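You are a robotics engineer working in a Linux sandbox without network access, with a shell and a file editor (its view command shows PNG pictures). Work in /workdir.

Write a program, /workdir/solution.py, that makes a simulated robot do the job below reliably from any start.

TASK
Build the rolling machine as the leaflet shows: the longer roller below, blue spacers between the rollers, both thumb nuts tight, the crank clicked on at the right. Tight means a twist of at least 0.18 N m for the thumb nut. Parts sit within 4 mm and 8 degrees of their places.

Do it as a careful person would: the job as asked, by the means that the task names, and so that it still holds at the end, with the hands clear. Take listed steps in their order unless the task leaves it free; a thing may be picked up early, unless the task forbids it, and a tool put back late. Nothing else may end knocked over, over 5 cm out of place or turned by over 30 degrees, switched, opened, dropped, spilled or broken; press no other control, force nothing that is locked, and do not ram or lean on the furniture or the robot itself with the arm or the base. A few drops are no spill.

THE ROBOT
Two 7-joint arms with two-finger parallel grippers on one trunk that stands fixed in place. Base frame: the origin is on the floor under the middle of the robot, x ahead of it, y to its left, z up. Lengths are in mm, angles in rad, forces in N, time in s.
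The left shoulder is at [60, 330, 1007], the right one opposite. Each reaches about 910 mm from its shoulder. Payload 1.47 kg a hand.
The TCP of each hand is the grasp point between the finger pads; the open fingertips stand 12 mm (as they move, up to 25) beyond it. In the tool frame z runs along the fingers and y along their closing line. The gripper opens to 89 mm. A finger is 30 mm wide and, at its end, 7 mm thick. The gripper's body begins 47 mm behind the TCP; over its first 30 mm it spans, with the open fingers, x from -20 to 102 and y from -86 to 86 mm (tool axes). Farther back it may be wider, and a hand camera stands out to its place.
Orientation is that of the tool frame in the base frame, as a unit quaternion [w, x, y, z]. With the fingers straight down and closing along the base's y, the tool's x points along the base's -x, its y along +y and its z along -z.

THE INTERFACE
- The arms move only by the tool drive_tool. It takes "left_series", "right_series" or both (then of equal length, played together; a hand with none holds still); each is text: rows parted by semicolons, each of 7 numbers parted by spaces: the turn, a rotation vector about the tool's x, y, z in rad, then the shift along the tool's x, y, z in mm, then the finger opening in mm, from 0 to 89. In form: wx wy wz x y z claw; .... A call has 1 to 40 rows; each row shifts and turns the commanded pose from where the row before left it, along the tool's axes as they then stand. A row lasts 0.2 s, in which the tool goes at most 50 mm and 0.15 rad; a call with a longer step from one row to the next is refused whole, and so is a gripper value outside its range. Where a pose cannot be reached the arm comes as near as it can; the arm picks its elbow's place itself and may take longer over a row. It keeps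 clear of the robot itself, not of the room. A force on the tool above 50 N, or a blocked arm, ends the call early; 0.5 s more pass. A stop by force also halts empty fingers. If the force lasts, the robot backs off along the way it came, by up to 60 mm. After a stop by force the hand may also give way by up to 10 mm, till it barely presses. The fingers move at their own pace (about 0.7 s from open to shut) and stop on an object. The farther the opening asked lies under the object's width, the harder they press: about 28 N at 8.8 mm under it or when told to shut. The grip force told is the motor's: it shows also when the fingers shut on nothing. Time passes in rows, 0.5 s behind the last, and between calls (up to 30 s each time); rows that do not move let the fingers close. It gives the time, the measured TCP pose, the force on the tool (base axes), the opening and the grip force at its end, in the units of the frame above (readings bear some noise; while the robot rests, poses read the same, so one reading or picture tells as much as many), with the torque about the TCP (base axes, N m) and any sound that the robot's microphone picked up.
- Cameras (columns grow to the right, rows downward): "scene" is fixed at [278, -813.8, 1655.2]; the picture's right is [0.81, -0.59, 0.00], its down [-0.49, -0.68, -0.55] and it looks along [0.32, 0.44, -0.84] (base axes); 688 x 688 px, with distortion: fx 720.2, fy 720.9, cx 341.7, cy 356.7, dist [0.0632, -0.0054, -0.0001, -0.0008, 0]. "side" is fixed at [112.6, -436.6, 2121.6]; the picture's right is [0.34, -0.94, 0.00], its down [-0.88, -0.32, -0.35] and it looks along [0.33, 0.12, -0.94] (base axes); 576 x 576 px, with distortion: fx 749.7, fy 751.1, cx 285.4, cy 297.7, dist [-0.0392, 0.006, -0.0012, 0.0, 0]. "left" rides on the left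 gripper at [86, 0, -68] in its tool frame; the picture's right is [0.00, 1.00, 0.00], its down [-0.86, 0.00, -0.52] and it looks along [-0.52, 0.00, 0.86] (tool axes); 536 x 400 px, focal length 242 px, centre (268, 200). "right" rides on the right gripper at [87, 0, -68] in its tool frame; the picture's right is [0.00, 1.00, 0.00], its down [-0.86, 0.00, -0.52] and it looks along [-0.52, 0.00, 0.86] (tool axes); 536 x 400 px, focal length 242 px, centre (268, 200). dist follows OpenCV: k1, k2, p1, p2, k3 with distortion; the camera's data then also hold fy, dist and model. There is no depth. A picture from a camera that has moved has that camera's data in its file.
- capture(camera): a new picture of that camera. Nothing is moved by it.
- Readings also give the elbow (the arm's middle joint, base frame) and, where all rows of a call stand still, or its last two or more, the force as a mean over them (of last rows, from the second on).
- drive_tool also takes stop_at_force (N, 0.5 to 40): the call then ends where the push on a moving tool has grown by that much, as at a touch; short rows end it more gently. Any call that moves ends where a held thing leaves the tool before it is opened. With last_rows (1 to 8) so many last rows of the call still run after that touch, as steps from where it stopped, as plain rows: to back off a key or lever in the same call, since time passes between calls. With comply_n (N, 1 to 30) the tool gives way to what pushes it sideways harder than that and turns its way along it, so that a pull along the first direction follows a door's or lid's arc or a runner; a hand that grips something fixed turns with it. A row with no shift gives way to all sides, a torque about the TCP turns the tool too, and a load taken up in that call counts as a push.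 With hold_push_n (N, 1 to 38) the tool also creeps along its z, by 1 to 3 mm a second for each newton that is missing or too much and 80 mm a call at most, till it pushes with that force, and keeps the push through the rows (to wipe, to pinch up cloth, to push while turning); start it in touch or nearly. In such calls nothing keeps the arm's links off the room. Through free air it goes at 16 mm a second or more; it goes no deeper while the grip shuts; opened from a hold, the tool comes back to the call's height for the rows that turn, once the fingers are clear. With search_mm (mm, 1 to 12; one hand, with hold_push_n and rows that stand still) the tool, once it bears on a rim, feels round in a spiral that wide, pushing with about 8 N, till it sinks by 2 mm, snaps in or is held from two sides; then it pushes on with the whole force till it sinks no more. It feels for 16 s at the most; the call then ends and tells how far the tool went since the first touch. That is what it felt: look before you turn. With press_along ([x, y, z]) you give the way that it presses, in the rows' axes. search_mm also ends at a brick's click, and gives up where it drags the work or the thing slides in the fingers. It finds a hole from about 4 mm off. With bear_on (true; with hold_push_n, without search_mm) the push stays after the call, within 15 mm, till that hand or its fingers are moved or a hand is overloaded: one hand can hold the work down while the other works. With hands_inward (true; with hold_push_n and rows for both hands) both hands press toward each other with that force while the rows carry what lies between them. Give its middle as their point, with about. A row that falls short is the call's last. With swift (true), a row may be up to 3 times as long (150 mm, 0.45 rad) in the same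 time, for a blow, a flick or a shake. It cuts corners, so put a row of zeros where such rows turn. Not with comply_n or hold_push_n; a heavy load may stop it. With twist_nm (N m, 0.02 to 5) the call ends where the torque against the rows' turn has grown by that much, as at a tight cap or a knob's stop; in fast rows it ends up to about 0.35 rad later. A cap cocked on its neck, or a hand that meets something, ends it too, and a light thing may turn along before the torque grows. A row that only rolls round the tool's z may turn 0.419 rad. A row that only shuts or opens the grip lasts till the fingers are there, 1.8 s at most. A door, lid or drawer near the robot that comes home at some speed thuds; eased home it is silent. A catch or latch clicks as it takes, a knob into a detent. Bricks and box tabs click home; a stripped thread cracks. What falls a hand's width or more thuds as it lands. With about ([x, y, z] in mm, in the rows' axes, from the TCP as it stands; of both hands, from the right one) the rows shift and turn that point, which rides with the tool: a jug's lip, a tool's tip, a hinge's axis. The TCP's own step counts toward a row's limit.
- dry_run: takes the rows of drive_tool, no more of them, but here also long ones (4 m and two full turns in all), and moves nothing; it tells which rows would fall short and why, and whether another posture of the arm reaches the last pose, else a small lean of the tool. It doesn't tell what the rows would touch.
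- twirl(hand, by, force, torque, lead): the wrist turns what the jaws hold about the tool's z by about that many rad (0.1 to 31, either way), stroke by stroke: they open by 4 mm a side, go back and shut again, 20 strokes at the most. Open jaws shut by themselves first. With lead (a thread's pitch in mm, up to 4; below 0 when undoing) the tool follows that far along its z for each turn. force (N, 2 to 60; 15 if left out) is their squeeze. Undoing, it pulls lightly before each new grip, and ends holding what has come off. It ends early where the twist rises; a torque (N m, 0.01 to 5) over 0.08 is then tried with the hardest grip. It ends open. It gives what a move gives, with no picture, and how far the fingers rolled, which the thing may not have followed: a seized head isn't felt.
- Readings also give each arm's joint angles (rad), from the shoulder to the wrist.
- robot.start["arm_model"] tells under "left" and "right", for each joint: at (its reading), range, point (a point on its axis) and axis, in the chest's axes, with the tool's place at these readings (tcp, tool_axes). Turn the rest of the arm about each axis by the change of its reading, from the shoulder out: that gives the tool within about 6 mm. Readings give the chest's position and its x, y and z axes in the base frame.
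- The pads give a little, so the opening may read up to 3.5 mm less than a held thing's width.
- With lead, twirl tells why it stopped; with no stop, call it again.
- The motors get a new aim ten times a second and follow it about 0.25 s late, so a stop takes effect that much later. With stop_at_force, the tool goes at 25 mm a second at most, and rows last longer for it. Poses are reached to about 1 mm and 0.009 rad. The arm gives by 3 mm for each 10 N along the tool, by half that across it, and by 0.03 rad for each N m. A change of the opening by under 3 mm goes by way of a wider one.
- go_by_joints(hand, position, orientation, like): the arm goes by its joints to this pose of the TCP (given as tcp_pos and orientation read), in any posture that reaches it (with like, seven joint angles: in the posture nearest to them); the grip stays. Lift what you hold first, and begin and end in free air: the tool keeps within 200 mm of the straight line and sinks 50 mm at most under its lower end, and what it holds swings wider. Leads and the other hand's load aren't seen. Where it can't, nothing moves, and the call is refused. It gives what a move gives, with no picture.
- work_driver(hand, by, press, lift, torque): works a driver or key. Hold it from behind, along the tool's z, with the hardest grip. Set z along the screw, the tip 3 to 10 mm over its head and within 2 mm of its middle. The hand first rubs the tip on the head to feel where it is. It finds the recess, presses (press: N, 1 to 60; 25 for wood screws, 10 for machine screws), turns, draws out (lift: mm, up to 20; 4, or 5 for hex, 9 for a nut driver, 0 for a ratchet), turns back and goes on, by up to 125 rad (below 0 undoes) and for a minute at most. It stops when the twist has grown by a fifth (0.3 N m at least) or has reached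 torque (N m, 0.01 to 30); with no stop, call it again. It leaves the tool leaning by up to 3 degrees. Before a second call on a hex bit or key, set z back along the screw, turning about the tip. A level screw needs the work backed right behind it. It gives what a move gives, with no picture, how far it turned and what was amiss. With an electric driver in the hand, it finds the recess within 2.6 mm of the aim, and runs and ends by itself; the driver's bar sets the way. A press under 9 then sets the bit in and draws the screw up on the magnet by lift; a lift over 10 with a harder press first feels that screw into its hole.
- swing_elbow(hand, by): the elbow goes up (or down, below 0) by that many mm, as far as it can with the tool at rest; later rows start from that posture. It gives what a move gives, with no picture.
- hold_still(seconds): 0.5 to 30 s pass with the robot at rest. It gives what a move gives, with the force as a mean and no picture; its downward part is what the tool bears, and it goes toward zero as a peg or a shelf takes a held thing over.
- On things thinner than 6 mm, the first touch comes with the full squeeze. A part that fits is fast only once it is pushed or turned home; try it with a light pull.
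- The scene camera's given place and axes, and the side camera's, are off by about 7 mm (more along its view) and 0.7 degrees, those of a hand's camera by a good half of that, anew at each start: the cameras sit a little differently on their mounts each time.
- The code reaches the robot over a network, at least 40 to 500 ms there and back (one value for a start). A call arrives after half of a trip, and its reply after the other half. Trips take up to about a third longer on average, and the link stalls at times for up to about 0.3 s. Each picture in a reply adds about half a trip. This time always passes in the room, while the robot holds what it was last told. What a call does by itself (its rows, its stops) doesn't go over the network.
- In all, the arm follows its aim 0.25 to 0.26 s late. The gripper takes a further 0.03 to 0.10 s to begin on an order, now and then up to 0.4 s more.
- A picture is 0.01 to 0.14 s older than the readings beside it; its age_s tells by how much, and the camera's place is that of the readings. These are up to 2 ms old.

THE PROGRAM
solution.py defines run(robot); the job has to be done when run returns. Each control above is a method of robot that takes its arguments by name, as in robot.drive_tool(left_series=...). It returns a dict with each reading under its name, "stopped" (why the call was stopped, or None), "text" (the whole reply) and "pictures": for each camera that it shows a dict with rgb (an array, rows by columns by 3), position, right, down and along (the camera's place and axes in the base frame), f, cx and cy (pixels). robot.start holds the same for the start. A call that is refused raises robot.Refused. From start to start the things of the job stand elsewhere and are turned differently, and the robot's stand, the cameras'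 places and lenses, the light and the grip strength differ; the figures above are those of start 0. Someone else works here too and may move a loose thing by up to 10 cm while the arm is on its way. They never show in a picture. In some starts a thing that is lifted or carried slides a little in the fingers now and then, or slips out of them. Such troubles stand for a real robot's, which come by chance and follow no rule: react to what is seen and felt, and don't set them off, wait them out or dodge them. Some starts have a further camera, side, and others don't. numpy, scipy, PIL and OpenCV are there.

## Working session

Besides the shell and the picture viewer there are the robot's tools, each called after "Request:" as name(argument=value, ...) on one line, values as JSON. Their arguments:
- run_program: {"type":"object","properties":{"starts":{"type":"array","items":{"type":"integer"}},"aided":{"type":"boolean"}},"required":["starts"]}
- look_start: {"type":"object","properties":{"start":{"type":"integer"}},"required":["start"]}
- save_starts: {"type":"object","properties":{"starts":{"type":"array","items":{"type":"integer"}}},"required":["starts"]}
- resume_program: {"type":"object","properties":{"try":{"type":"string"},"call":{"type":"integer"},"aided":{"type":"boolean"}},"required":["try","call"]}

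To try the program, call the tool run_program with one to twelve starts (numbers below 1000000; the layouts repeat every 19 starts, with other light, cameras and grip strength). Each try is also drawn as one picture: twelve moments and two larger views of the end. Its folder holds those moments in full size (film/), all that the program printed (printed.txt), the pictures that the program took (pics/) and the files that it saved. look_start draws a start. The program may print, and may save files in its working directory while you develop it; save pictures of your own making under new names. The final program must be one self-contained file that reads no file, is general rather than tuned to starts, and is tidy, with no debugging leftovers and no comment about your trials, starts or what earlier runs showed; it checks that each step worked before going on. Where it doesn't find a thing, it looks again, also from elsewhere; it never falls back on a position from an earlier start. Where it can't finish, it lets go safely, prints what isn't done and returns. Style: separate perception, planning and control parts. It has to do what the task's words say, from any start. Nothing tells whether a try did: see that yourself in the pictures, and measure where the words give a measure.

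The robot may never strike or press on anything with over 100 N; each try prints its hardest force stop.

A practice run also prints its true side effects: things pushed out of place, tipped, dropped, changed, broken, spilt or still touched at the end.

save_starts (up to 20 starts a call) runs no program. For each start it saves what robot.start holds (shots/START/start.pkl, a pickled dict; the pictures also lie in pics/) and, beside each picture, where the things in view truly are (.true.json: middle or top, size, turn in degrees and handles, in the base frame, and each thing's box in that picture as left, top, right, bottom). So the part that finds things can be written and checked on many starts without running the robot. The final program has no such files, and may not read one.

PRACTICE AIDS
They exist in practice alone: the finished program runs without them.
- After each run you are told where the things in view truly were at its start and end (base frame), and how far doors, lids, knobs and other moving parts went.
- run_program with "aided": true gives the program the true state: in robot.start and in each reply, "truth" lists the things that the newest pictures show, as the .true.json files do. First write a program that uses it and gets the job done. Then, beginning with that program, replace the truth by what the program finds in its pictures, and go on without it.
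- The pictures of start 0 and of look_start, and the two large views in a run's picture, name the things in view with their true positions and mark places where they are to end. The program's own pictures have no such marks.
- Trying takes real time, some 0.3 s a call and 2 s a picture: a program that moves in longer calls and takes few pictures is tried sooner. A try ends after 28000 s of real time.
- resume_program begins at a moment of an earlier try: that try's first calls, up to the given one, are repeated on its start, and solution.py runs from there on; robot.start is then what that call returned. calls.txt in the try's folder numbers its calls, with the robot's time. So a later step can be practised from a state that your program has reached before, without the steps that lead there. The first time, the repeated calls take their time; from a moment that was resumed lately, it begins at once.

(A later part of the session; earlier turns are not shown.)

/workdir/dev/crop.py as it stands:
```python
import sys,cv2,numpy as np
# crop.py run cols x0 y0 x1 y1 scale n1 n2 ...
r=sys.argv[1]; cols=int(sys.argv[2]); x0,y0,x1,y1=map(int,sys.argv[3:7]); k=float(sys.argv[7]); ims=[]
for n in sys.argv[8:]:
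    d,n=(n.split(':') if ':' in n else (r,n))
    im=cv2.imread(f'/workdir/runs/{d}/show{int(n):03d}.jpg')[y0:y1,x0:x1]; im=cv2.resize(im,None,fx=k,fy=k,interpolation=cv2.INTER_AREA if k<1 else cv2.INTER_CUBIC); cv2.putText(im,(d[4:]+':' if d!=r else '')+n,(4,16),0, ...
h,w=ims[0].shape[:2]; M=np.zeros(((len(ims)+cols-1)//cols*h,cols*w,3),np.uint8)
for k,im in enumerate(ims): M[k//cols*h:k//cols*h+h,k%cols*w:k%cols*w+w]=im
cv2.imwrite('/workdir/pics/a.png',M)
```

```bash
cd /workdir; grep -n MARK runs/008_start0/log.txt | tr '\n' ' '; awk '/MARK/{n++} n==4' runs/008_start0/log.txt | cut -c1-300; awk '/MARK/{n++} n==9' runs/008_start0/log.txt | tail -22| cut -c1-700; awk '/MARK/{n++} n==10' runs/008_start0/log.txt | head -5
```

```text
1:MARK 0 32:MARK 28 69:MARK 52 106:MARK 76 142:MARK 99 179:MARK 123 215:MARK 146 253:MARK 170 290:MARK 194 369:MARK 218 MARK 76
STEP slider (spacer -1)
      #77 drive_tool 10  t 136.50 (532.70 -529.20 934.10) F (-0.20 0.20 -0.40) M (-0.04 -0.01 0.00) w 52.00 0.10 q [-0.1  0.2 -0.3  1.9  0.1  1.  -0.8]  
      #78 drive_tool 4 {'stop_at_force': 10} t 140.30 (531.60 -528.10 856.80) F (-0.60 -0.20 0.40) M (-0.03 0.00 -0.01) w 52.00 0.20 q [-0.1  0.3 -0.3  2.   0.1  0.8 -0.9]  
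      #79 SHOT 19
  seen 0.92 <[ 0.1 -0.4 -0.1] [0.  0.  0.7]>
    SHOW 8
      #80 drive_tool 3  t 141.70 (533.60 -529.00 802.90) F (-0.50 0.50 -0.50) M (0.01 0.03 0.01) w 52.00 0.10 q [-0.1  0.4 -0.3  2.1  0.2  0.7 -0.9]  
      #81 SHOT 20
  seen 0.91 <[-0.1  0.  -0.1] [0.  0.  0.5]>
    SHOW 9
      #82 drive_tool 1  t 143.40 (532.50 -529.20 795.10) F (-0.30 -0.10 -0.10) M (0.03 -0.02 0.00) w 32.40 0.10 q [-0.1  0.4 -0.3  2.1  0.2  0.7 -0.9]  
      #83 drive_tool 1  t 144.20 (532.40 -529.30 794.30) F (0.80 0.00 -0.20) M (0.02 -0.02 0.00) w 32.40 0.00 q [-0.1  0.4 -0.3  2.1  0.2  0.7 -0.9]  
      #84 drive_tool 1  t 145.10 (533.20 -528.50 794.10) F (-0.20 0.10 1.00) M (-0.03 -0.02 0.00) w 32.40 0.00 q [-0.1  0.4 -0.3  2.1  0.2  0.7 -0.9]  
      #85 drive_tool 5 {'stop_at_force': 5} t 146.70 (532.80 -528.30 772.70) F (-0.40 0.20 0.50) M (-0.02 0.01 0.01) w 32.40 0.00 q [-0.1  0.5 -0.3  2.1  0.2  0.6 -0.9]  
      #86 drive_tool 1  t 147.50 (532.80 -528.40 771.50) F (0.20 -0.20 -0.10) M (-0.01 0.04 0.01) w 32.40 0.10 q [-0.1  0.5 -0.3  2.1  0.2  0.6 -0.9]  
      #87 drive_tool 1  t 148.70 (532.80 -528.40 771.50) F (0.70 -0.30 1.30) M (0.02 -0.02 0.01) w 13.90 27.50 q [-0.1  0.5 -0.3  2.1  0.2  0.6 -0.9]  
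  gripped 13.90 <[-0.3 -0.1  0.2] [-0.1 -0.1 -0.1]>
      #88 drive_tool 4  t 150.10 (531.20 -527.90 801.20) F (-1.00 1.10 0.50) M (-0.01 -0.03 -0.03) w 13.90 27.90 q [-0.1  0.4 -0.3  2.1  0.2  0.7 -0.9]  
      #89 drive_tool 9  t 153.00 (609.60 -380.60 939.30) F (0.80 -1.00 -0.40) M (0.01 -0.01 0.04) w 0.00 23.20 q [ 0.1  0.3 -0.2  1.7  0.1  1.1 -0.1] stopped in row 9 (right hand): the held thing left the tool; the commanded pose is now the measured one {'heard': 'thud', 'stopped in row 9 (right han
      #90 drive_tool 1 {'stop_at_force': 10} t 154.30 (609.80 -382.40 921.00) F (0.50 0.40 -0.30) M (-0.02 0.02 -0.01) w 0.00 22.30 q [ 0.1  0.3 -0.2  1.8  0.1  1.1 -0.1]  
      #91 SHOT 21
  in hand 0.00 0 <[0. 0. 0.] [0. 0. 0.]>
  frame 0.92 358 <[-0.   0.2  0.2] [0.  0.  0.1]>
    SHOW 10
      #92 drive_tool 2  t 155.80 (608.90 -382.80 900.00) F (-0.10 -0.40 1.10) M (-0.04 -0.02 -0.01) w 0.00 22.80 q [ 0.1  0.3 -0.2  1.8  0.1  1.  -0.2]  
      #93 drive_tool 1  t 156.60 (609.70 -382.10 898.70) F (0.10 -0.30 -0.10) M (0.00 0.01 -0.02) w 0.00 22.30 q [ 0.1  0.3 -0.2  1.8  0.1  1.  -0.2]  
      #94 drive_tool 1  t 157.40 (610.20 -381.10 899.10) F (-0.10 -0.50 0.80) M (-0.01 0.00 -0.03) w 0.00 22.10 q [ 0.1  0.3 -0.2  1.8  0.1  1.  -0.2]  
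      #95 drive_tool 1  t 158.20 (610.20 -381.10 899.00) F (0.40 -0.20 0.30) M (0.00 -0.04 0.01) w 0.00 22.20 q [ 0.1  0.3 -0.2  1.8  0.1  1.  -0.1]  
  above <[ 0.3  0.8 -0.3] [ 0.   0.1 -0.3]>
      #96 drive_tool 6 {'stop_at_force': 10} t 160.00 (611.30 -382.20 892.20) F (0.00 0.60 0.70) M (0.00 -0.02 0.01) w 0.00 22.60 q [ 0.1  0.4 -0.2  1.8  0.1  1.  -0.2]  
  left 0.47
      #97 drive_tool 1  t 161.00 (611.30 -382.20 892.20) F (-0.20 0.10 0.70) M (-0.01 0.02 0.01) w 26.10 0.10 q [ 0.1  0.4 -0.2  1.8  0.1  1.  -0.2]  
      #98 drive_tool 3  t 162.20 (611.00 -381.50 931.70) F (0.10 -0.20 -0.10) M (0.01 -0.01 -0.01) w 26.10 0.10 q [ 0.1  0.3 -0.2  1.8  0.1  1.1 -0.1]  
      #99 SHOT 22
    SHOW 11
right_orientation: [0.006, -0.252, 0.968, -0.007]
right_contact_force: [-0.2, 0.3, 0.4]
right_mean force: [-0.13
      #215 twirl 1 {'by': 31, 'lead': 1.0, 'torque': 0.25} t 471.90 (628.60 -216.50 902.50) F (-0.20 0.20 0.60) M (0.01 -0.03 -0.01) w 42.20 0.00 q [ 0.3  0.4 -0.1  1.7  0.   1.   1.1] the twist at the wrist rose to the torque asked for {'fingers rolled': 1.117, 'strokes': 3}
time: 471.9
left_tcp_pos: [329.2, 300.5, 1120.6]
left_orientation: [0.0, 0.0, 1.0, 0.0]
left_contact_force: [0.2, 1.1, -0.4]
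left_mean force: [0.25, -0.1, -0.03]
left_torque: [-0.04, 0.01, -0.02]
left_gripper_width: 88.6
left_gripper_force: 0.0
left_joint angles: [0.581, -0.717, -0.283, 2.178, -0.185, 1.66, -2.793]
left_elbow: [-62.4, 426.8, 1258.3]
right_tcp_pos: [628.6, -216.5, 902.5]
right_orientation: [0.004, 0.9, -0.435, 0.009]
right_contact_force: [-0.2, 0.2, 0.6]
right_mean force: [0.02, 
      #216 drive_tool 1  t 473.20 (628.60 -216.50 902.50) F (-0.50 -0.20 0.20) M (-0.02 0.02 0.00) w 39.50 0.10 q [ 0.3  0.4 -0.1  1.7  0.   1.   1.1]  
      #217 drive_tool 3  t 474.40 (629.50 -215.70 942.50) F (0.50 0.30 1.10) M (-0.01 0.00 0.03) w 39.50 0.10 q [ 0.3  0.4 -0.1  1.6  0.   1.1  1.1]  
      #218 SHOT 42
    SHOW 31
MARK 218
STEP nut (-1)
  no grip -3.46 None
  no grip -3.42 None
  no grip -3.44 None
```

```bash
cd /workdir && grep -v '#' runs/008_start2/log.txt | grep 'STEP\|left\|in hand' | cut -c1-100 | head -40;  awk '/MARK/{n++} n>=11' runs/008_start2/log.txt | sed 's/q \[[^]]*\]//' | cut -c1-330
```

```text
STEP set_up ()
STEP roller (drive roller)
  in hand 0.81 187 <[ 1.2  0.7 -1.7] [-0.1 -0.2  0.1]>
  left 1.94
STEP slider (spacer 1)
  in hand 0.95 22 <[ 0.8 -0.8  0.8] [-0.1  0.1 -0. ]>
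  left 4.16
STEP slider (spacer -1)
  in hand 0.76 21 <[ 0.4 -1.   0.5] [-0.1  0.3 -0.1]>
  left 4.30
STEP roller (plain roller)
  in hand 0.78 189 <[ 1.   0.7 -2. ] [-0.3 -0.3  0.4]>
  left 1.25
STEP slider (pressure block 1)
  in hand 0.84 25 <[ 0.3 -0.5  0.2] [-0.3 -0.   0.3]>
  left -0.71
STEP slider (pressure block -1)
  in hand 1.00 22 <[-0.3 -0.7  0.1] [-0.   0.1 -0.1]>
  left 0.17
STEP bridge ()
  in hand 0.97 269 <[0.4 1.2 0.2] [ 0.3  0.2 -0.4]>
  left 0.76
STEP nut (1)
  in hand 0.88 40 <[1.7 0.2 0.2] [ 0.3 -1.2  0. ]>
  left 4.41
left_tcp_pos: [330.1, 301.1, 1120.0]
left_orientation: [0.0, 0.0, 1.0, 0.0]
left_contact_force: [1.1, 0.3, 0.4]
left_mean force: [-0.05, -0.07, -0.03]
left_torque: [0.0, 0.04, 0.02]
left_gripper_width: 88.4
left_gripper_force: 0.0
left_joint angles: [0.473, -0.698, -0.223, 2.18, -0.143, 1.648, -2.852]
left_elbow: [-66.7, 409.2, 1265.4]
left_tcp_pos: [330.1, 301.0, 1120.0]
left_orientation: [0.0, 0.0, 1.0, 0.0]
left_contact_force: [0.5, 0.1, 0.3]
left_mean force: [-0.01, -0.08, -0.16]
left_torque: [-0.05, 0.0, 0.02]
left_gripper_width: 88.4
MARK 249
STEP feed ()
      #250 drive_tool 9  t 703.70 (579.00 -51.20 935.70) F (0.40 1.10 -0.60) M (0.02 0.00 0.01) w 39.60 0.10   
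      #251 drive_tool 3 {'stop_at_force': 10} t 706.80 (582.70 -52.20 875.10) F (0.30 0.30 -0.10) M (-0.03 0.02 0.02) w 39.60 0.00   
      #252 SHOT 47
  seen 0.80 <[ 1.   0.1 -1.1] [0.  0.  0.3]>
    SHOW 36
      #253 drive_tool 3  t 708.40 (582.60 -51.80 822.80) F (0.30 0.80 -0.50) M (-0.02 0.04 0.00) w 39.60 0.00   
      #254 SHOT 48
  seen 0.79 <[-0.1 -0.  -0.2] [ 0.   0.  -0.3]>
    SHOW 37
      #255 drive_tool 1  t 710.30 (581.70 -51.60 812.80) F (-0.70 0.10 0.20) M (0.00 0.03 -0.01) w 19.40 0.10   
      #256 drive_tool 1  t 711.10 (582.40 -52.40 812.70) F (-0.10 -0.10 0.10) M (0.00 -0.02 0.02) w 19.40 0.00   
      #257 drive_tool 1  t 712.00 (582.30 -52.30 812.70) F (-0.70 0.70 -0.20) M (0.01 0.01 -0.02) w 19.40 0.00   
      #258 drive_tool 5 {'stop_at_force': 5} t 713.60 (581.70 -51.80 791.00) F (-0.70 0.00 -0.80) M (0.02 0.00 0.00) w 19.40 0.00   
      #259 drive_tool 1  t 714.40 (581.60 -51.70 790.20) F (0.20 0.30 0.50) M (0.01 -0.01 -0.02) w 19.40 0.20   
      #260 drive_tool 1  t 715.20 (581.50 -51.80 789.10) F (0.00 -0.20 -0.30) M (0.01 -0.01 0.03) w 19.40 0.00   
      #261 drive_tool 1  t 716.50 (581.50 -51.90 789.10) F (0.40 0.20 0.20) M (-0.02 0.00 -0.06) w 5.80 19.90   
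  gripped 5.80 <[ 0.3  0.1 -0.5] [0. 0. 0.]>
      #262 drive_tool 4  t 717.90 (582.00 -52.60 820.00) F (0.40 -0.40 -0.70) M (-0.04 -0.04 -0.01) w 5.80 19.00   
      #263 drive_tool 11  t 720.70 (456.60 -317.30 937.50) F (0.30 0.50 -1.40) M (-0.08 0.01 0.04) w 5.80 19.30   
      #264 drive_tool 3 {'stop_at_force': 10} t 722.80 (459.00 -316.80 917.30) F (-0.10 -0.70 0.20) M (-0.11 -0.02 -0.03) w 5.80 19.10  stopped in row 2 (right hand): the force on the tool changed by as much as was asked; the commanded pose now lies on the row's line, as far along as the tool got {'stopped in row 2 (right hand)'
      #265 SHOT 49
  in hand 0.74 266 <[-0.   0.4  1.4] [-1.   1.6 -0.4]>
  frame 0.82 176 <[ 0.2  0.9 -0.4] [0.  0.  0.1]>
    SHOW 38
      #266 drive_tool 4  t 724.70 (466.00 -315.00 917.00) F (-1.30 0.50 1.50) M (-0.04 0.02 0.02) w 5.80 19.00  stopped in row 4 (right hand): the force on the tool passed its limit at 59 N (the readings are from after the stop); the commanded pose is now the measured one {'stops so far': '1, the hardest at 59 N', 'stopped in ro
      #267 drive_tool 4  t 726.00 (468.40 -316.20 916.90) F (-1.10 -0.10 2.80) M (-0.13 0.05 -0.01) w 5.80 19.30  stopped in row 4 (right hand): the force on the tool passed its limit at 62 N (the readings are from after the stop); the commanded pose is now the measured one {'stops so far': '2, the hardest at 62 N', 'stopped in 
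      #268 drive_tool 4  t 727.30 (470.60 -316.40 916.80) F (-1.60 0.20 5.40) M (-0.13 0.01 0.01) w 5.80 19.50  stopped in row 4 (right hand): the force on the tool passed its limit at 71 N (the readings are from after the stop); the commanded pose is now the measured one {'stops so far': '3, the hardest at 71 N', 'stopped in ro
      #269 drive_tool 4  t 728.60 (472.00 -316.20 917.10) F (-1.90 0.80 6.10) M (-0.08 0.04 -0.04) w 5.80 19.30  stopped in row 4 (right hand): the force on the tool passed its limit at 56 N (the readings are from after the stop); the commanded pose is now the measured one {'stops so far': '4, the hardest at 71 N', 'stopped in r
  above <[16.  -1.6 51.1] [-1.2 -4.1 -0.4]>
      #270 drive_tool 11 {'stop_at_force': 10} t 730.10 (472.90 -316.50 917.20) F (-1.60 -0.30 4.20) M (-0.11 0.01 -0.02) w 5.80 19.60  stopped in row 5 (right hand): the force on the tool changed by as much as was asked; the commanded pose now lies on the row's line, as far along as the tool got {'stops so far': '4, the hardest
  left 18.10
      #271 drive_tool 1  t 731.60 (473.60 -316.10 918.00) F (-0.70 -0.50 4.40) M (-0.05 -0.05 0.02) w 16.00 0.10   {'stops so far': '4, the hardest at 71 N'}
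      #272 drive_tool 7  t 733.60 (472.10 -316.70 1006.20) F (-0.20 0.70 0.50) M (0.01 0.01 0.00) w 16.00 0.00   {'stops so far': '4, the hardest at 71 N'}
      #273 SHOT 50
    SHOW 39
MARK 273
STEP relay (crank)
      #274 drive_tool 13  t 740.40 (514.70 -389.70 933.50) F (0.90 -0.70 -0.20) M (0.01 -0.01 -0.03) w 60.00 0.00   {'stops so far': '4, the hardest at 71 N'}
      #275 drive_tool 4 {'stop_at_force': 10} t 744.20 (513.10 -390.30 853.80) F (-0.80 0.50 0.10) M (-0.01 0.00 0.01) w 60.00 0.10   {'stops so far': '4, the hardest at 71 N'}
      #276 SHOT 51
  seen 0.51 <[ 0.5 -0.3 -0.1] [0.  0.  0.6]>
    SHOW 40
      #277 drive_tool 3  t 745.80 (516.80 -389.10 806.70) F (-3.60 1.20 13.10) M (0.50 -0.10 0.15) w 60.00 0.00   {'stops so far': '4, the hardest at 71 N'}
      #278 SHOT 52
  seen 0.39 <[ 0.2  0.3 -0.2] [ 0.   0.  -0.6]>
    SHOW 41
      #279 drive_tool 1  t 747.20 (517.80 -387.70 805.90) F (-10.90 6.30 36.70) M (1.19 -0.29 0.59) w 39.90 0.00   {'stops so far': '4, the hardest at 71 N'}
      #280 drive_tool 1  t 748.10 (519.40 -388.70 805.90) F (-2.40 -2.30 4.10) M (0.40 -0.09 0.14) w 39.90 0.00  stopped in row 1 (right hand): the force on the tool passed its limit at 62 N (the readings are from after the stop); the commanded pose is now the measured one {'stops so far': '5, the hardest at 71 N', 'stopped in r
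      #281 drive_tool 1  t 749.00 (518.20 -390.00 806.30) F (-12.30 1.00 33.60) M (1.63 -0.39 0.51) w 39.90 0.10   {'stops so far': '5, the hardest at 71 N'}
      #282 drive_tool 5 {'stop_at_force': 5} t 750.00 (519.20 -390.30 805.60) F (-0.90 -0.90 2.90) M (0.21 -0.01 0.03) w 39.90 0.00  stopped in row 2 (right hand): the force on the tool changed by as much as was asked; the commanded pose now lies on the row's line, as far along as the tool got {'stops so far': '5, the hardest at
      #283 drive_tool 3  t 751.30 (523.10 -389.70 803.80) F (1.30 -4.30 -1.40) M (0.25 0.09 0.08) w 39.90 0.10  stopped in row 3 (right hand): the force on the tool passed its limit at 71 N (the readings are from after the stop); the commanded pose is now the measured one {'stops so far': '6, the hardest at 71 N', 'stopped in ro
      #284 drive_tool 3  t 752.50 (521.70 -390.70 791.80) F (-12.00 -0.30 42.40) M (2.10 -0.09 0.47) w 39.90 0.10   {'stops so far': '6, the hardest at 71 N'}
      #285 drive_tool 1  t 753.80 (521.40 -390.20 791.50) F (-10.80 -0.90 40.20) M (1.99 -0.17 0.52) w 0.00 15.70   {'stops so far': '6, the hardest at 71 N'}
  gripped 0.00 <[ 1.4  7.4 23.4] [-1.8  2.1  0.7]>
      #286 drive_tool 4  t 755.20 (516.00 -392.30 796.30) F (3.70 -3.40 -1.90) M (0.19 0.29 -0.18) w 0.00 15.90   {'stops so far': '6, the hardest at 71 N'}
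      #287 drive_tool 21  t 760.00 (517.20 -458.80 963.60) F (0.00 0.50 -0.90) M (0.00 0.03 0.02) w 0.00 15.90   {'stops so far': '6, the hardest at 71 N'}
      #288 drive_tool 7 {'stop_at_force': 10} t 767.20 (519.30 -463.40 801.60) F (0.20 0.30 0.40) M (-0.01 0.01 0.01) w 0.00 16.10   {'stops so far': '6, the hardest at 71 N'}
      #289 drive_tool 1  t 768.00 (518.40 -461.90 802.30) F (0.60 0.90 0.00) M (-0.01 0.01 -0.03) w 0.00 16.40   {'stops so far': '6, the hardest at 71 N'}
      #290 drive_tool 8 {'stop_at_force': 4} t 770.20 (518.50 -461.80 788.50) F (-0.50 0.50 -0.40) M (-0.01 0.00 -0.01) w 0.00 16.40   {'stops so far': '6, the hardest at 71 N'}
  left -3.58
      #291 drive_tool 1  t 771.50 (518.40 -461.90 788.50) F (-0.10 -0.80 -0.20) M (0.02 0.03 -0.01) w 34.20 0.00   {'stops so far': '6, the hardest at 71 N'}
      #292 drive_tool 5  t 773.10 (518.90 -461.70 848.70) F (-0.20 -1.00 -0.50) M (0.03 0.00 -0.02) w 34.20 0.00   {'stops so far': '6, the hardest at 71 N'}
      #293 SHOT 53
    SHOW 42
MARK 293
STEP crank ()
      #294 drive_tool 10  t 776.00 (511.50 -473.00 937.40) F (-0.40 0.30 -0.50) M (0.01 -0.06 0.02) w 60.00 0.00   {'stops so far': '6, the hardest at 71 N'}
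      #295 drive_tool 4 {'stop_at_force': 10} t 779.90 (513.00 -473.20 855.70) F (0.10 0.50 0.80) M (-0.01 0.00 0.04) w 60.00 0.10   {'stops so far': '6, the hardest at 71 N'}
      #296 SHOT 54
  seen 0.00 <[0. 0. 0.] [0. 0. 0.]>
    SHOW 43
      #297 drive_tool 3  t 781.40 (512.70 -472.20 803.30) F (0.10 0.20 -0.40) M (0.01 0.00 0.01) w 60.00 0.10   {'stops so far': '6, the hardest at 71 N'}
      #298 SHOT 55
  seen 0.00 <[0. 0. 0.] [0. 0. 0.]>
    SHOW 44
      #299 drive_tool 1  t 783.00 (512.70 -473.40 794.90) F (0.30 0.80 0.00) M (0.01 0.01 0.01) w 39.90 0.20   {'stops so far': '6, the hardest at 71 N'}
      #300 drive_tool 1  t 783.80 (512.60 -473.30 795.00) F (0.60 -0.60 -0.50) M (-0.02 -0.04 -0.03) w 39.90 0.10   {'stops so far': '6, the hardest at 71 N'}
      #301 drive_tool 5 {'stop_at_force': 5} t 785.40 (512.40 -474.20 774.10) F (1.10 -0.60 0.40) M (0.03 0.01 0.03) w 39.90 0.00   {'stops so far': '6, the hardest at 71 N'}
      #302 drive_tool 1  t 786.20 (512.30 -474.10 770.80) F (0.00 1.00 -0.40) M (-0.01 0.00 0.00) w 39.90 0.10   {'stops so far': '6, the hardest at 71 N'}
      #303 drive_tool 1  t 787.10 (513.00 -473.40 771.90) F (0.30 -0.30 -0.40) M (-0.01 0.01 -0.02) w 39.90 0.00   {'stops so far': '6, the hardest at 71 N'}
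      #304 drive_tool 1  t 788.30 (513.10 -473.40 771.90) F (0.50 0.30 -0.10) M (0.03 -0.01 0.02) w 0.10 16.70   {'stops so far': '6, the hardest at 71 N'}
  gripped 0.10 <[-0.7 -0.4  0.4] [0.1 0.1 0.1]>
      #305 drive_tool 4  t 789.70 (512.90 -473.40 801.10) F (-0.20 0.60 -0.20) M (-0.02 0.01 -0.03) w 0.10 16.10   {'stops so far': '6, the hardest at 71 N'}
      #306 drive_tool 24  t 795.20 (510.90 -404.10 970.60) F (-0.50 -0.20 -0.50) M (-0.04 -0.03 0.00) w 0.10 16.80   {'stops so far': '6, the hardest at 71 N'}
      #307 drive_tool 7 {'stop_at_force': 10} t 801.90 (511.10 -405.20 818.50) F (-0.40 -0.50 -0.90) M (0.02 0.00 0.04) w 0.10 16.60   {'stops so far': '6, the hardest at 71 N'}
      #308 SHOT 56
  in hand 0.00 74 <[0. 0. 0.] [0. 0. 0.]>
  frame 0.88 187 <[-0.9  0.9 -0.4] [0. 0. 0.]>
    SHOW 45
      #309 drive_tool 1  t 803.40 (509.30 -395.20 818.10) F (-0.10 0.10 0.90) M (-0.01 0.01 0.00) w 0.10 16.30   {'stops so far': '6, the hardest at 71 N'}
      #310 drive_tool 1  t 804.20 (510.20 -396.30 815.50) F (-0.80 -0.60 -0.30) M (-0.01 0.00 0.02) w 0.10 16.40   {'stops so far': '6, the hardest at 71 N'}
      #311 drive_tool 1  t 805.00 (510.90 -395.50 816.10) F (0.00 -0.10 0.20) M (0.02 0.00 -0.02) w 0.10 16.20   {'stops so far': '6, the hardest at 71 N'}
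      #312 drive_tool 1  t 805.90 (510.30 -394.80 816.80) F (-0.60 -0.90 1.00) M (0.00 0.04 0.00) w 0.10 16.60   {'stops so far': '6, the hardest at 71 N'}
  above <[ 0.4  0.4 -0.9] [-0.  -0.2 -0. ]>
      #313 drive_tool 21 {'stop_at_force': 10} t 809.80 (510.60 -388.40 817.70) F (-0.90 -1.40 0.60) M (-0.01 -0.01 -0.02) w 0.10 14.20  stopped in row 16 (right hand): the force on the tool changed by as much as was asked; the commanded pose now lies on the row's line, as far along as the tool got {'stops so far': '6, the harde
  left 10.91
time: 809.8
left_tcp_pos: [330.0, 301.0, 1120.0]
left_orientation: [0.0, 0.0, 1.0, 0.0]
left_contact_force: [-0.1, 0.4, -0.5]
left_torque: [-0.03, 0.0, -0.01]
left_gripper_width: 88.4
left_gripper_force: 0.1
left_joint angles: [0.476, -0.7, -0.225, 2.18, -0.145, 1.648, -2.85]
left_elbow: [-67.1, 408.8, 1267.8]
right_tcp_pos: [510.6, -388.4, 817.7]
right_orientation: [0.269, -0.651, 0.656, 0.27]
right_contact_force: [-0.9, -1.4, 0.6]
right_torque: [-0.01, -0.01, -0.02]
right_gripper_width: 0.1
right_gripper_force: 14.2
right_joint angles: [-0.175, 0.45, -0.295, 2.016, 0.855, 1.279, 0.6]
right_elbow: [226.4, -374.6, 1247.6]
right joints allow a turn about the tool's z of: [2.618, -3.84]
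chest 
      #314 SHOT 57
    SHOW 46
      #315 drive_tool 15 {'stop_at_force': 25} t 813.60 (509.70 -388.00 817.20) F (-0.90 -18.90 0.10) M (-0.17 -0.03 0.04) w 0.10 14.40   {'stops so far': '6, the hardest at 71 N'}
  left 13.60
time: 813.6
left_tcp_pos: [330.0, 300.6, 1120.2]
left_orientation: [0.0, 0.0, 1.0, 0.0]
left_contact_force: [-0.5, 0.1, -0.5]
left_torque: [-0.01, 0.01, 0.0]
left_gripper_width: 88.4
left_gripper_force: 0.0
left_joint angles: [0.476, -0.7, -0.225, 2.18, -0.145, 1.648, -2.85]
left_elbow: [-67.1, 408.8, 1267.8]
right_tcp_pos: [509.7, -388.0, 817.2]
right_orientation: [0.269, -0.649, 0.66, 0.266]
right_contact_force: [-0.9, -18.9, 0.1]
right_torque: [-0.17, -0.03, 0.04]
right_gripper_width: 0.1
right_gripper_force: 14.4
right_joint angles: [-0.168, 0.438, -0.297, 2.032, 0.86, 1.262, 0.604]
right_elbow: [225.7, -374.4, 1250.3]
right joints allow a turn about the tool's z of: [2.443, -3.84]
chest
      #316 SHOT 58
    SHOW 47
      #317 drive_tool 5 {'stop_at_force': 4} t 815.40 (509.40 -388.10 817.00) F (-2.30 -13.40 0.10) M (-0.11 0.02 0.03) w 0.10 13.90   {'stops so far': '6, the hardest at 71 N'}
  left 4.90
      #318 drive_tool 1  t 816.90 (509.30 -387.90 817.30) F (-0.70 0.00 -0.20) M (-0.05 0.02 -0.01) w 34.00 0.10   {'stops so far': '6, the hardest at 71 N'}
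      #319 drive_tool 4  t 818.30 (511.00 -413.30 851.90) F (-0.10 0.10 0.50) M (-0.04 0.00 0.03) w 34.00 0.10   {'stops so far': '6, the hardest at 71 N'}
      #320 SHOT 59
    SHOW 48
```

```bash
cd /workdir && python3 dev/crop.py 008_start2 3 0 0 1072 800 0.6 37 38 39 40 41 47; cp pics/a.png pics/b.png; awk '/MARK/{n++} n==9||n==10' runs/008_start2/log.txt | grep -v '^left_\|^right_\|^time'| sed 's/q \[[^]]*\]//' | cut -c1-230 | grep -A8 'above'
```

```text
  above <[-0.  -0.2 -0.4] [-0.  -0.1  0.2]>
      #216 drive_tool 9 {'stop_at_force': 4} t 338.50 (528.60 -166.60 914.40) F (0.40 -0.80 -0.70) M (-0.02 -0.01 0.05) w 27.40 19.90  stopped in row 9 (right hand): the force on the tool changed by as much as was asked; the comma
  left 4.41
      #217 twirl 1 {'by': 31, 'lead': 1.0, 'torque': 0.25} t 399.80 (527.70 -167.70 911.50) F (-0.40 0.50 -0.30) M (-0.06 0.02 -0.04) w 42.40 0.10   {'fingers rolled': 18.5, 'strokes': 7}
      #218 twirl 1 {'by': 31, 'lead': 1.0, 'torque': 0.25} t 468.90 (528.80 -166.20 908.10) F (-0.10 -1.00 -0.60) M (0.05 0.01 0.02) w 41.60 0.00   {'fingers rolled': 18.85, 'strokes': 7}
      #219 twirl 1 {'by': 31, 'lead': 1.0, 'torque': 0.25} t 501.50 (529.00 -166.60 907.40) F (-0.30 -0.60 0.00) M (-0.02 0.01 -0.03) w 42.10 0.20  the twist at the wrist rose to the torque asked for {'fingers rolled': 3.211, 'str
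      #220 drive_tool 1  t 502.80 (529.00 -166.60 907.40) F (-0.40 0.60 0.30) M (-0.01 0.00 -0.02) w 39.10 0.10   
      #221 drive_tool 3  t 504.10 (529.00 -166.00 947.50) F (-0.80 0.00 0.40) M (-0.01 0.02 0.02) w 39.10 0.10   
      #222 SHOT 42
--
  above <[ 1.1  0.1 -0.1] [0.  0.1 0. ]>
      #243 drive_tool 9 {'stop_at_force': 4} t 533.20 (493.50 -332.90 914.30) F (0.10 -0.40 0.60) M (-0.02 0.07 0.00) w 28.00 19.80  stopped in row 6 (right hand): the force on the tool changed by as much as was asked; the command
  left 4.84
      #244 twirl 1 {'by': 31, 'lead': 1.0, 'torque': 0.25} t 594.70 (490.50 -333.10 912.80) F (0.30 -0.40 1.00) M (-0.01 0.02 0.00) w 42.00 0.20   {'fingers rolled': 18.326, 'strokes': 7}
      #245 twirl 1 {'by': 31, 'lead': 1.0, 'torque': 0.25} t 654.50 (491.00 -332.60 910.50) F (0.10 0.20 0.40) M (-0.02 -0.03 0.03) w 42.00 0.00   {'fingers rolled': 15.708, 'strokes': 6}
      #246 twirl 1 {'by': 31, 'lead': 1.0, 'torque': 0.25} t 698.80 (490.10 -333.60 908.70) F (-0.20 0.70 0.00) M (-0.01 0.04 0.02) w 42.50 0.10  the twist at the wrist rose to the torque asked for {'fingers rolled': 6.772, 'strok
      #247 drive_tool 1  t 699.60 (490.10 -333.60 908.70) F (0.10 -1.00 0.80) M (0.00 0.00 0.00) w 38.20 0.10   
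      #248 drive_tool 3  t 700.80 (490.70 -333.70 948.20) F (1.30 -0.10 1.30) M (0.00 0.01 -0.01) w 38.20 0.00   
      #249 SHOT 46
```

View /workdir/pics/b.png

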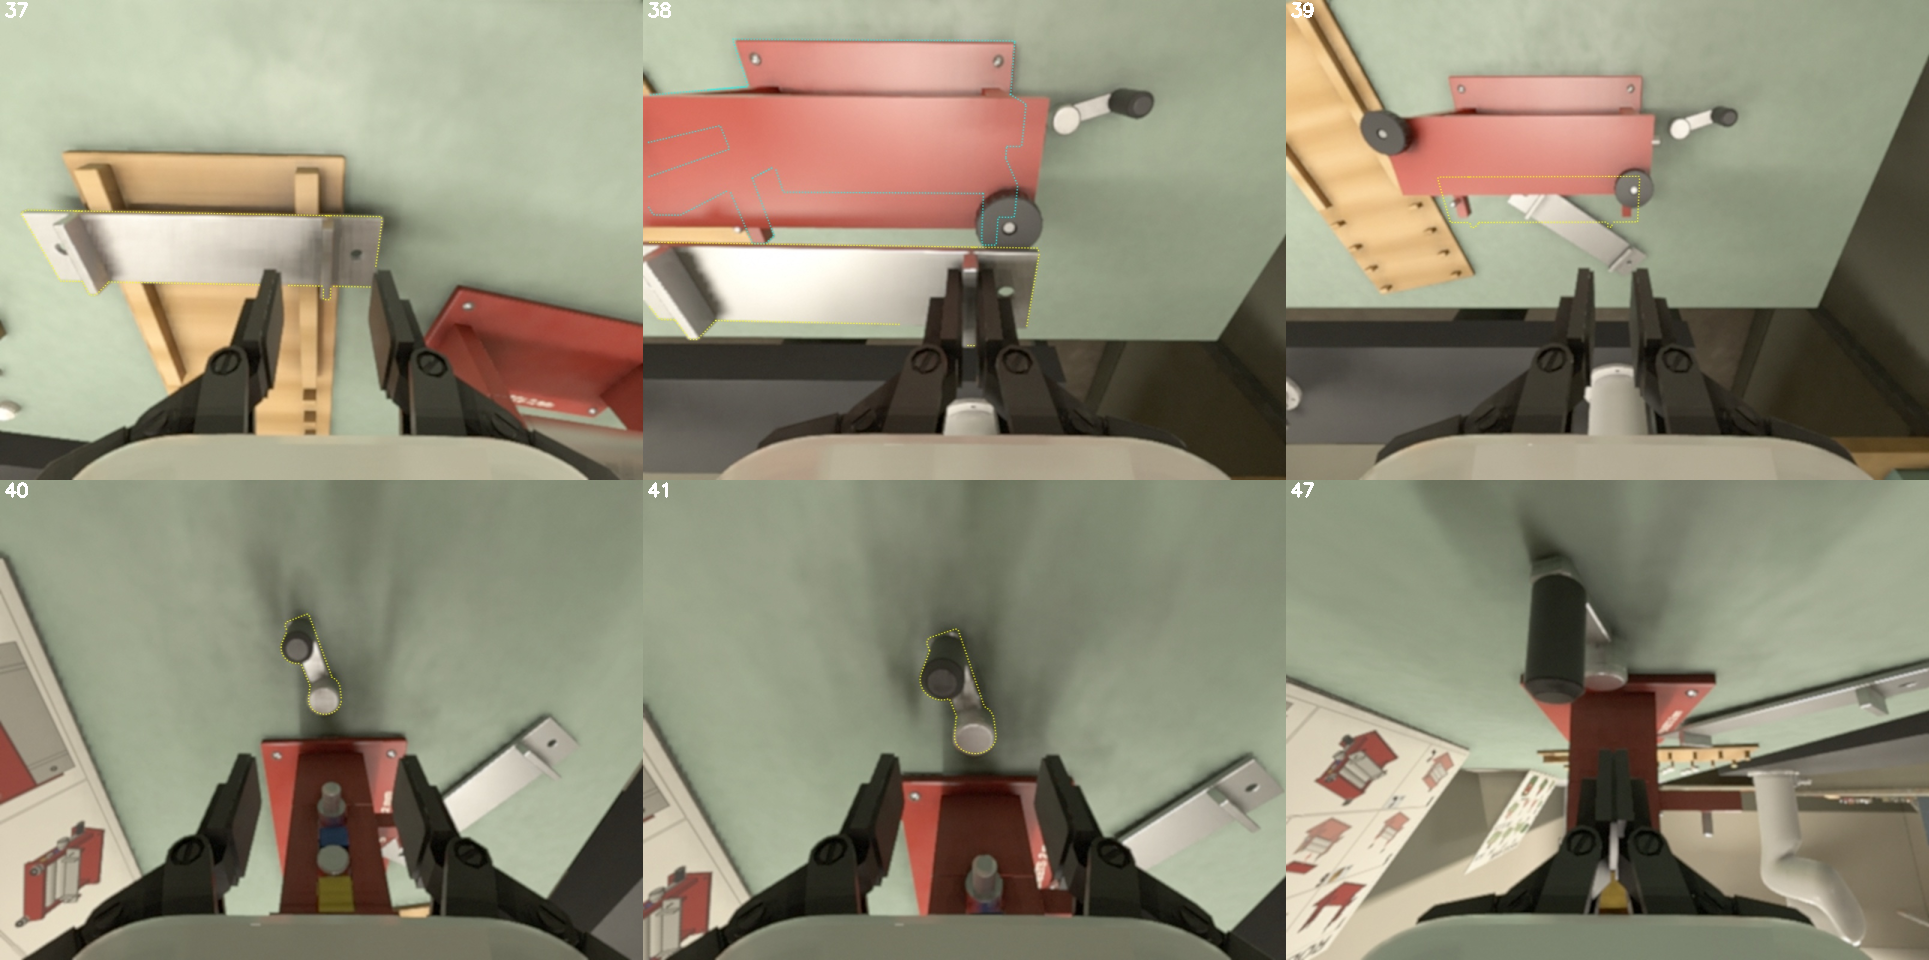

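View /workdir/runs/008_start2/film.png

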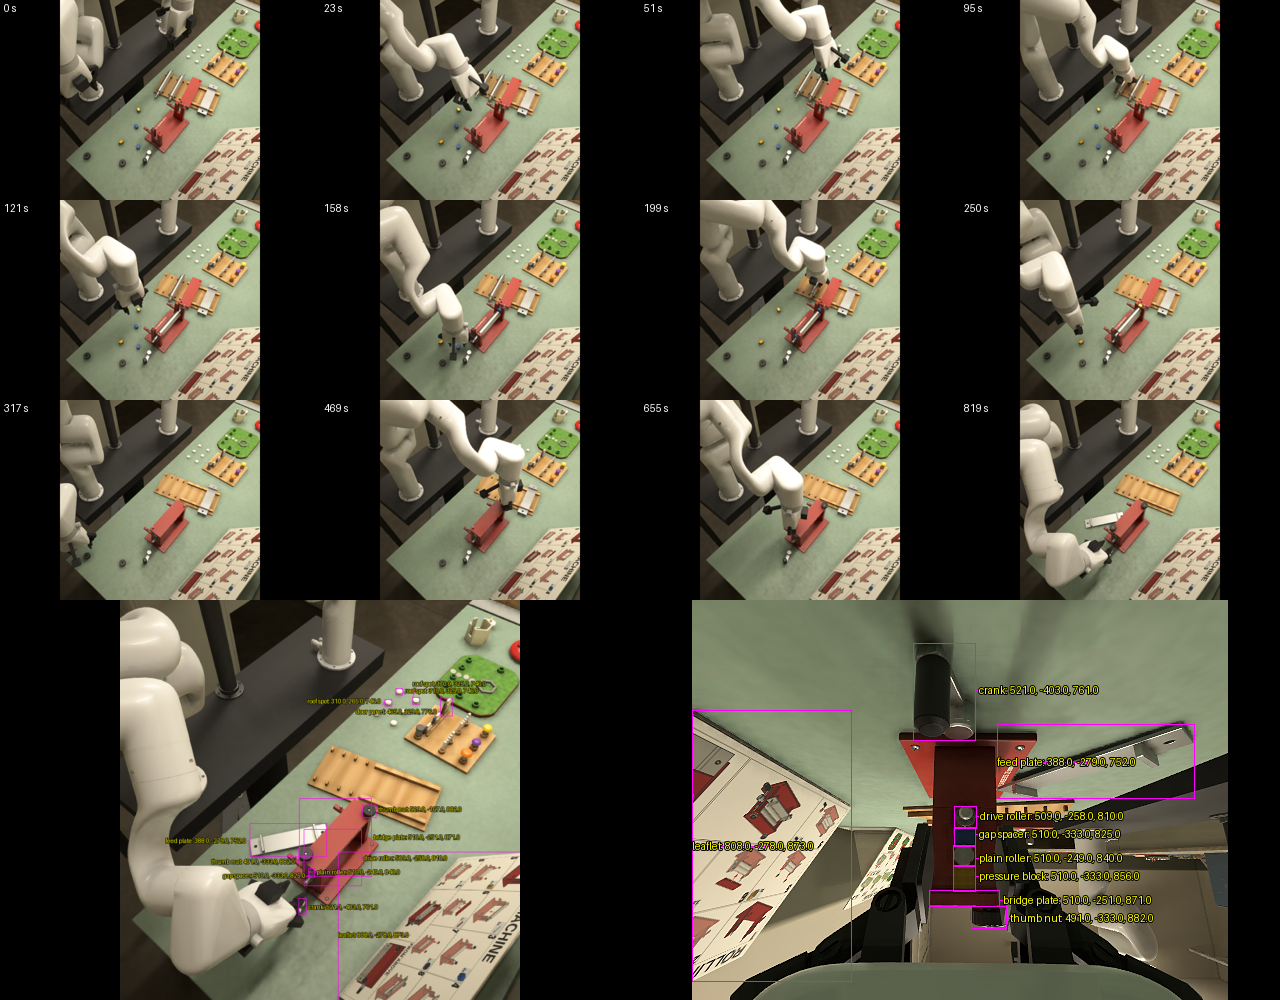

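```bash
cd /workdir && grep -v '#\|^left_\|^right_\|^time' runs/008_start2/log.txt | awk '/MARK/{n++} n==9||n==10' | cut -c1-120;  python3 dev/crop.py 008_start2 4 386 300 686 640 1.5 29 30 31 33 34 35 008_start0:29 008_start0:30
```

```text
MARK 195
STEP nut (1)
  seen 0.74 <[-0.   0.4  0. ] [ 0.   0.  -9.2]>
    SHOW 28
  seen 0.57 <[0.1 0.1 0.2] [  0.    0.  -14.6]>
    SHOW 29
  gripped 27.40 <[-0.4 -0.1  0.3] [ 0.2 -0.4  0. ]>
  in hand 0.88 40 <[1.7 0.2 0.2] [ 0.3 -1.2  0. ]>
  frame 1.00 177 <[ 0.  -0.3 -0.4] [ 0.   0.  -0.1]>
    SHOW 30
  above <[-0.  -0.2 -0.4] [-0.  -0.1  0.2]>
  left 4.41
    SHOW 31
MARK 222
STEP nut (-1)
  no grip 14.89 None
  seen 0.71 <[-0.7 -0.5  0.1] [ 0.   0.  29.4]>
    SHOW 32
  seen 0.72 <[ 0.6 -0.2  0. ] [0.  0.  0.8]>
    SHOW 33
  gripped 28.00 <[-0.1  0.2 -0.4] [-0.2 -0.2  0.1]>
  in hand 0.88 41 <[-0.5 -0.9 -0. ] [ 0.1  0.5 -0. ]>
  frame 0.91 174 <[ 0.  -0.4 -0.1] [0.  0.  0.1]>
    SHOW 34
  above <[ 1.1  0.1 -0.1] [0.  0.1 0. ]>
  left 4.84
    SHOW 35
```

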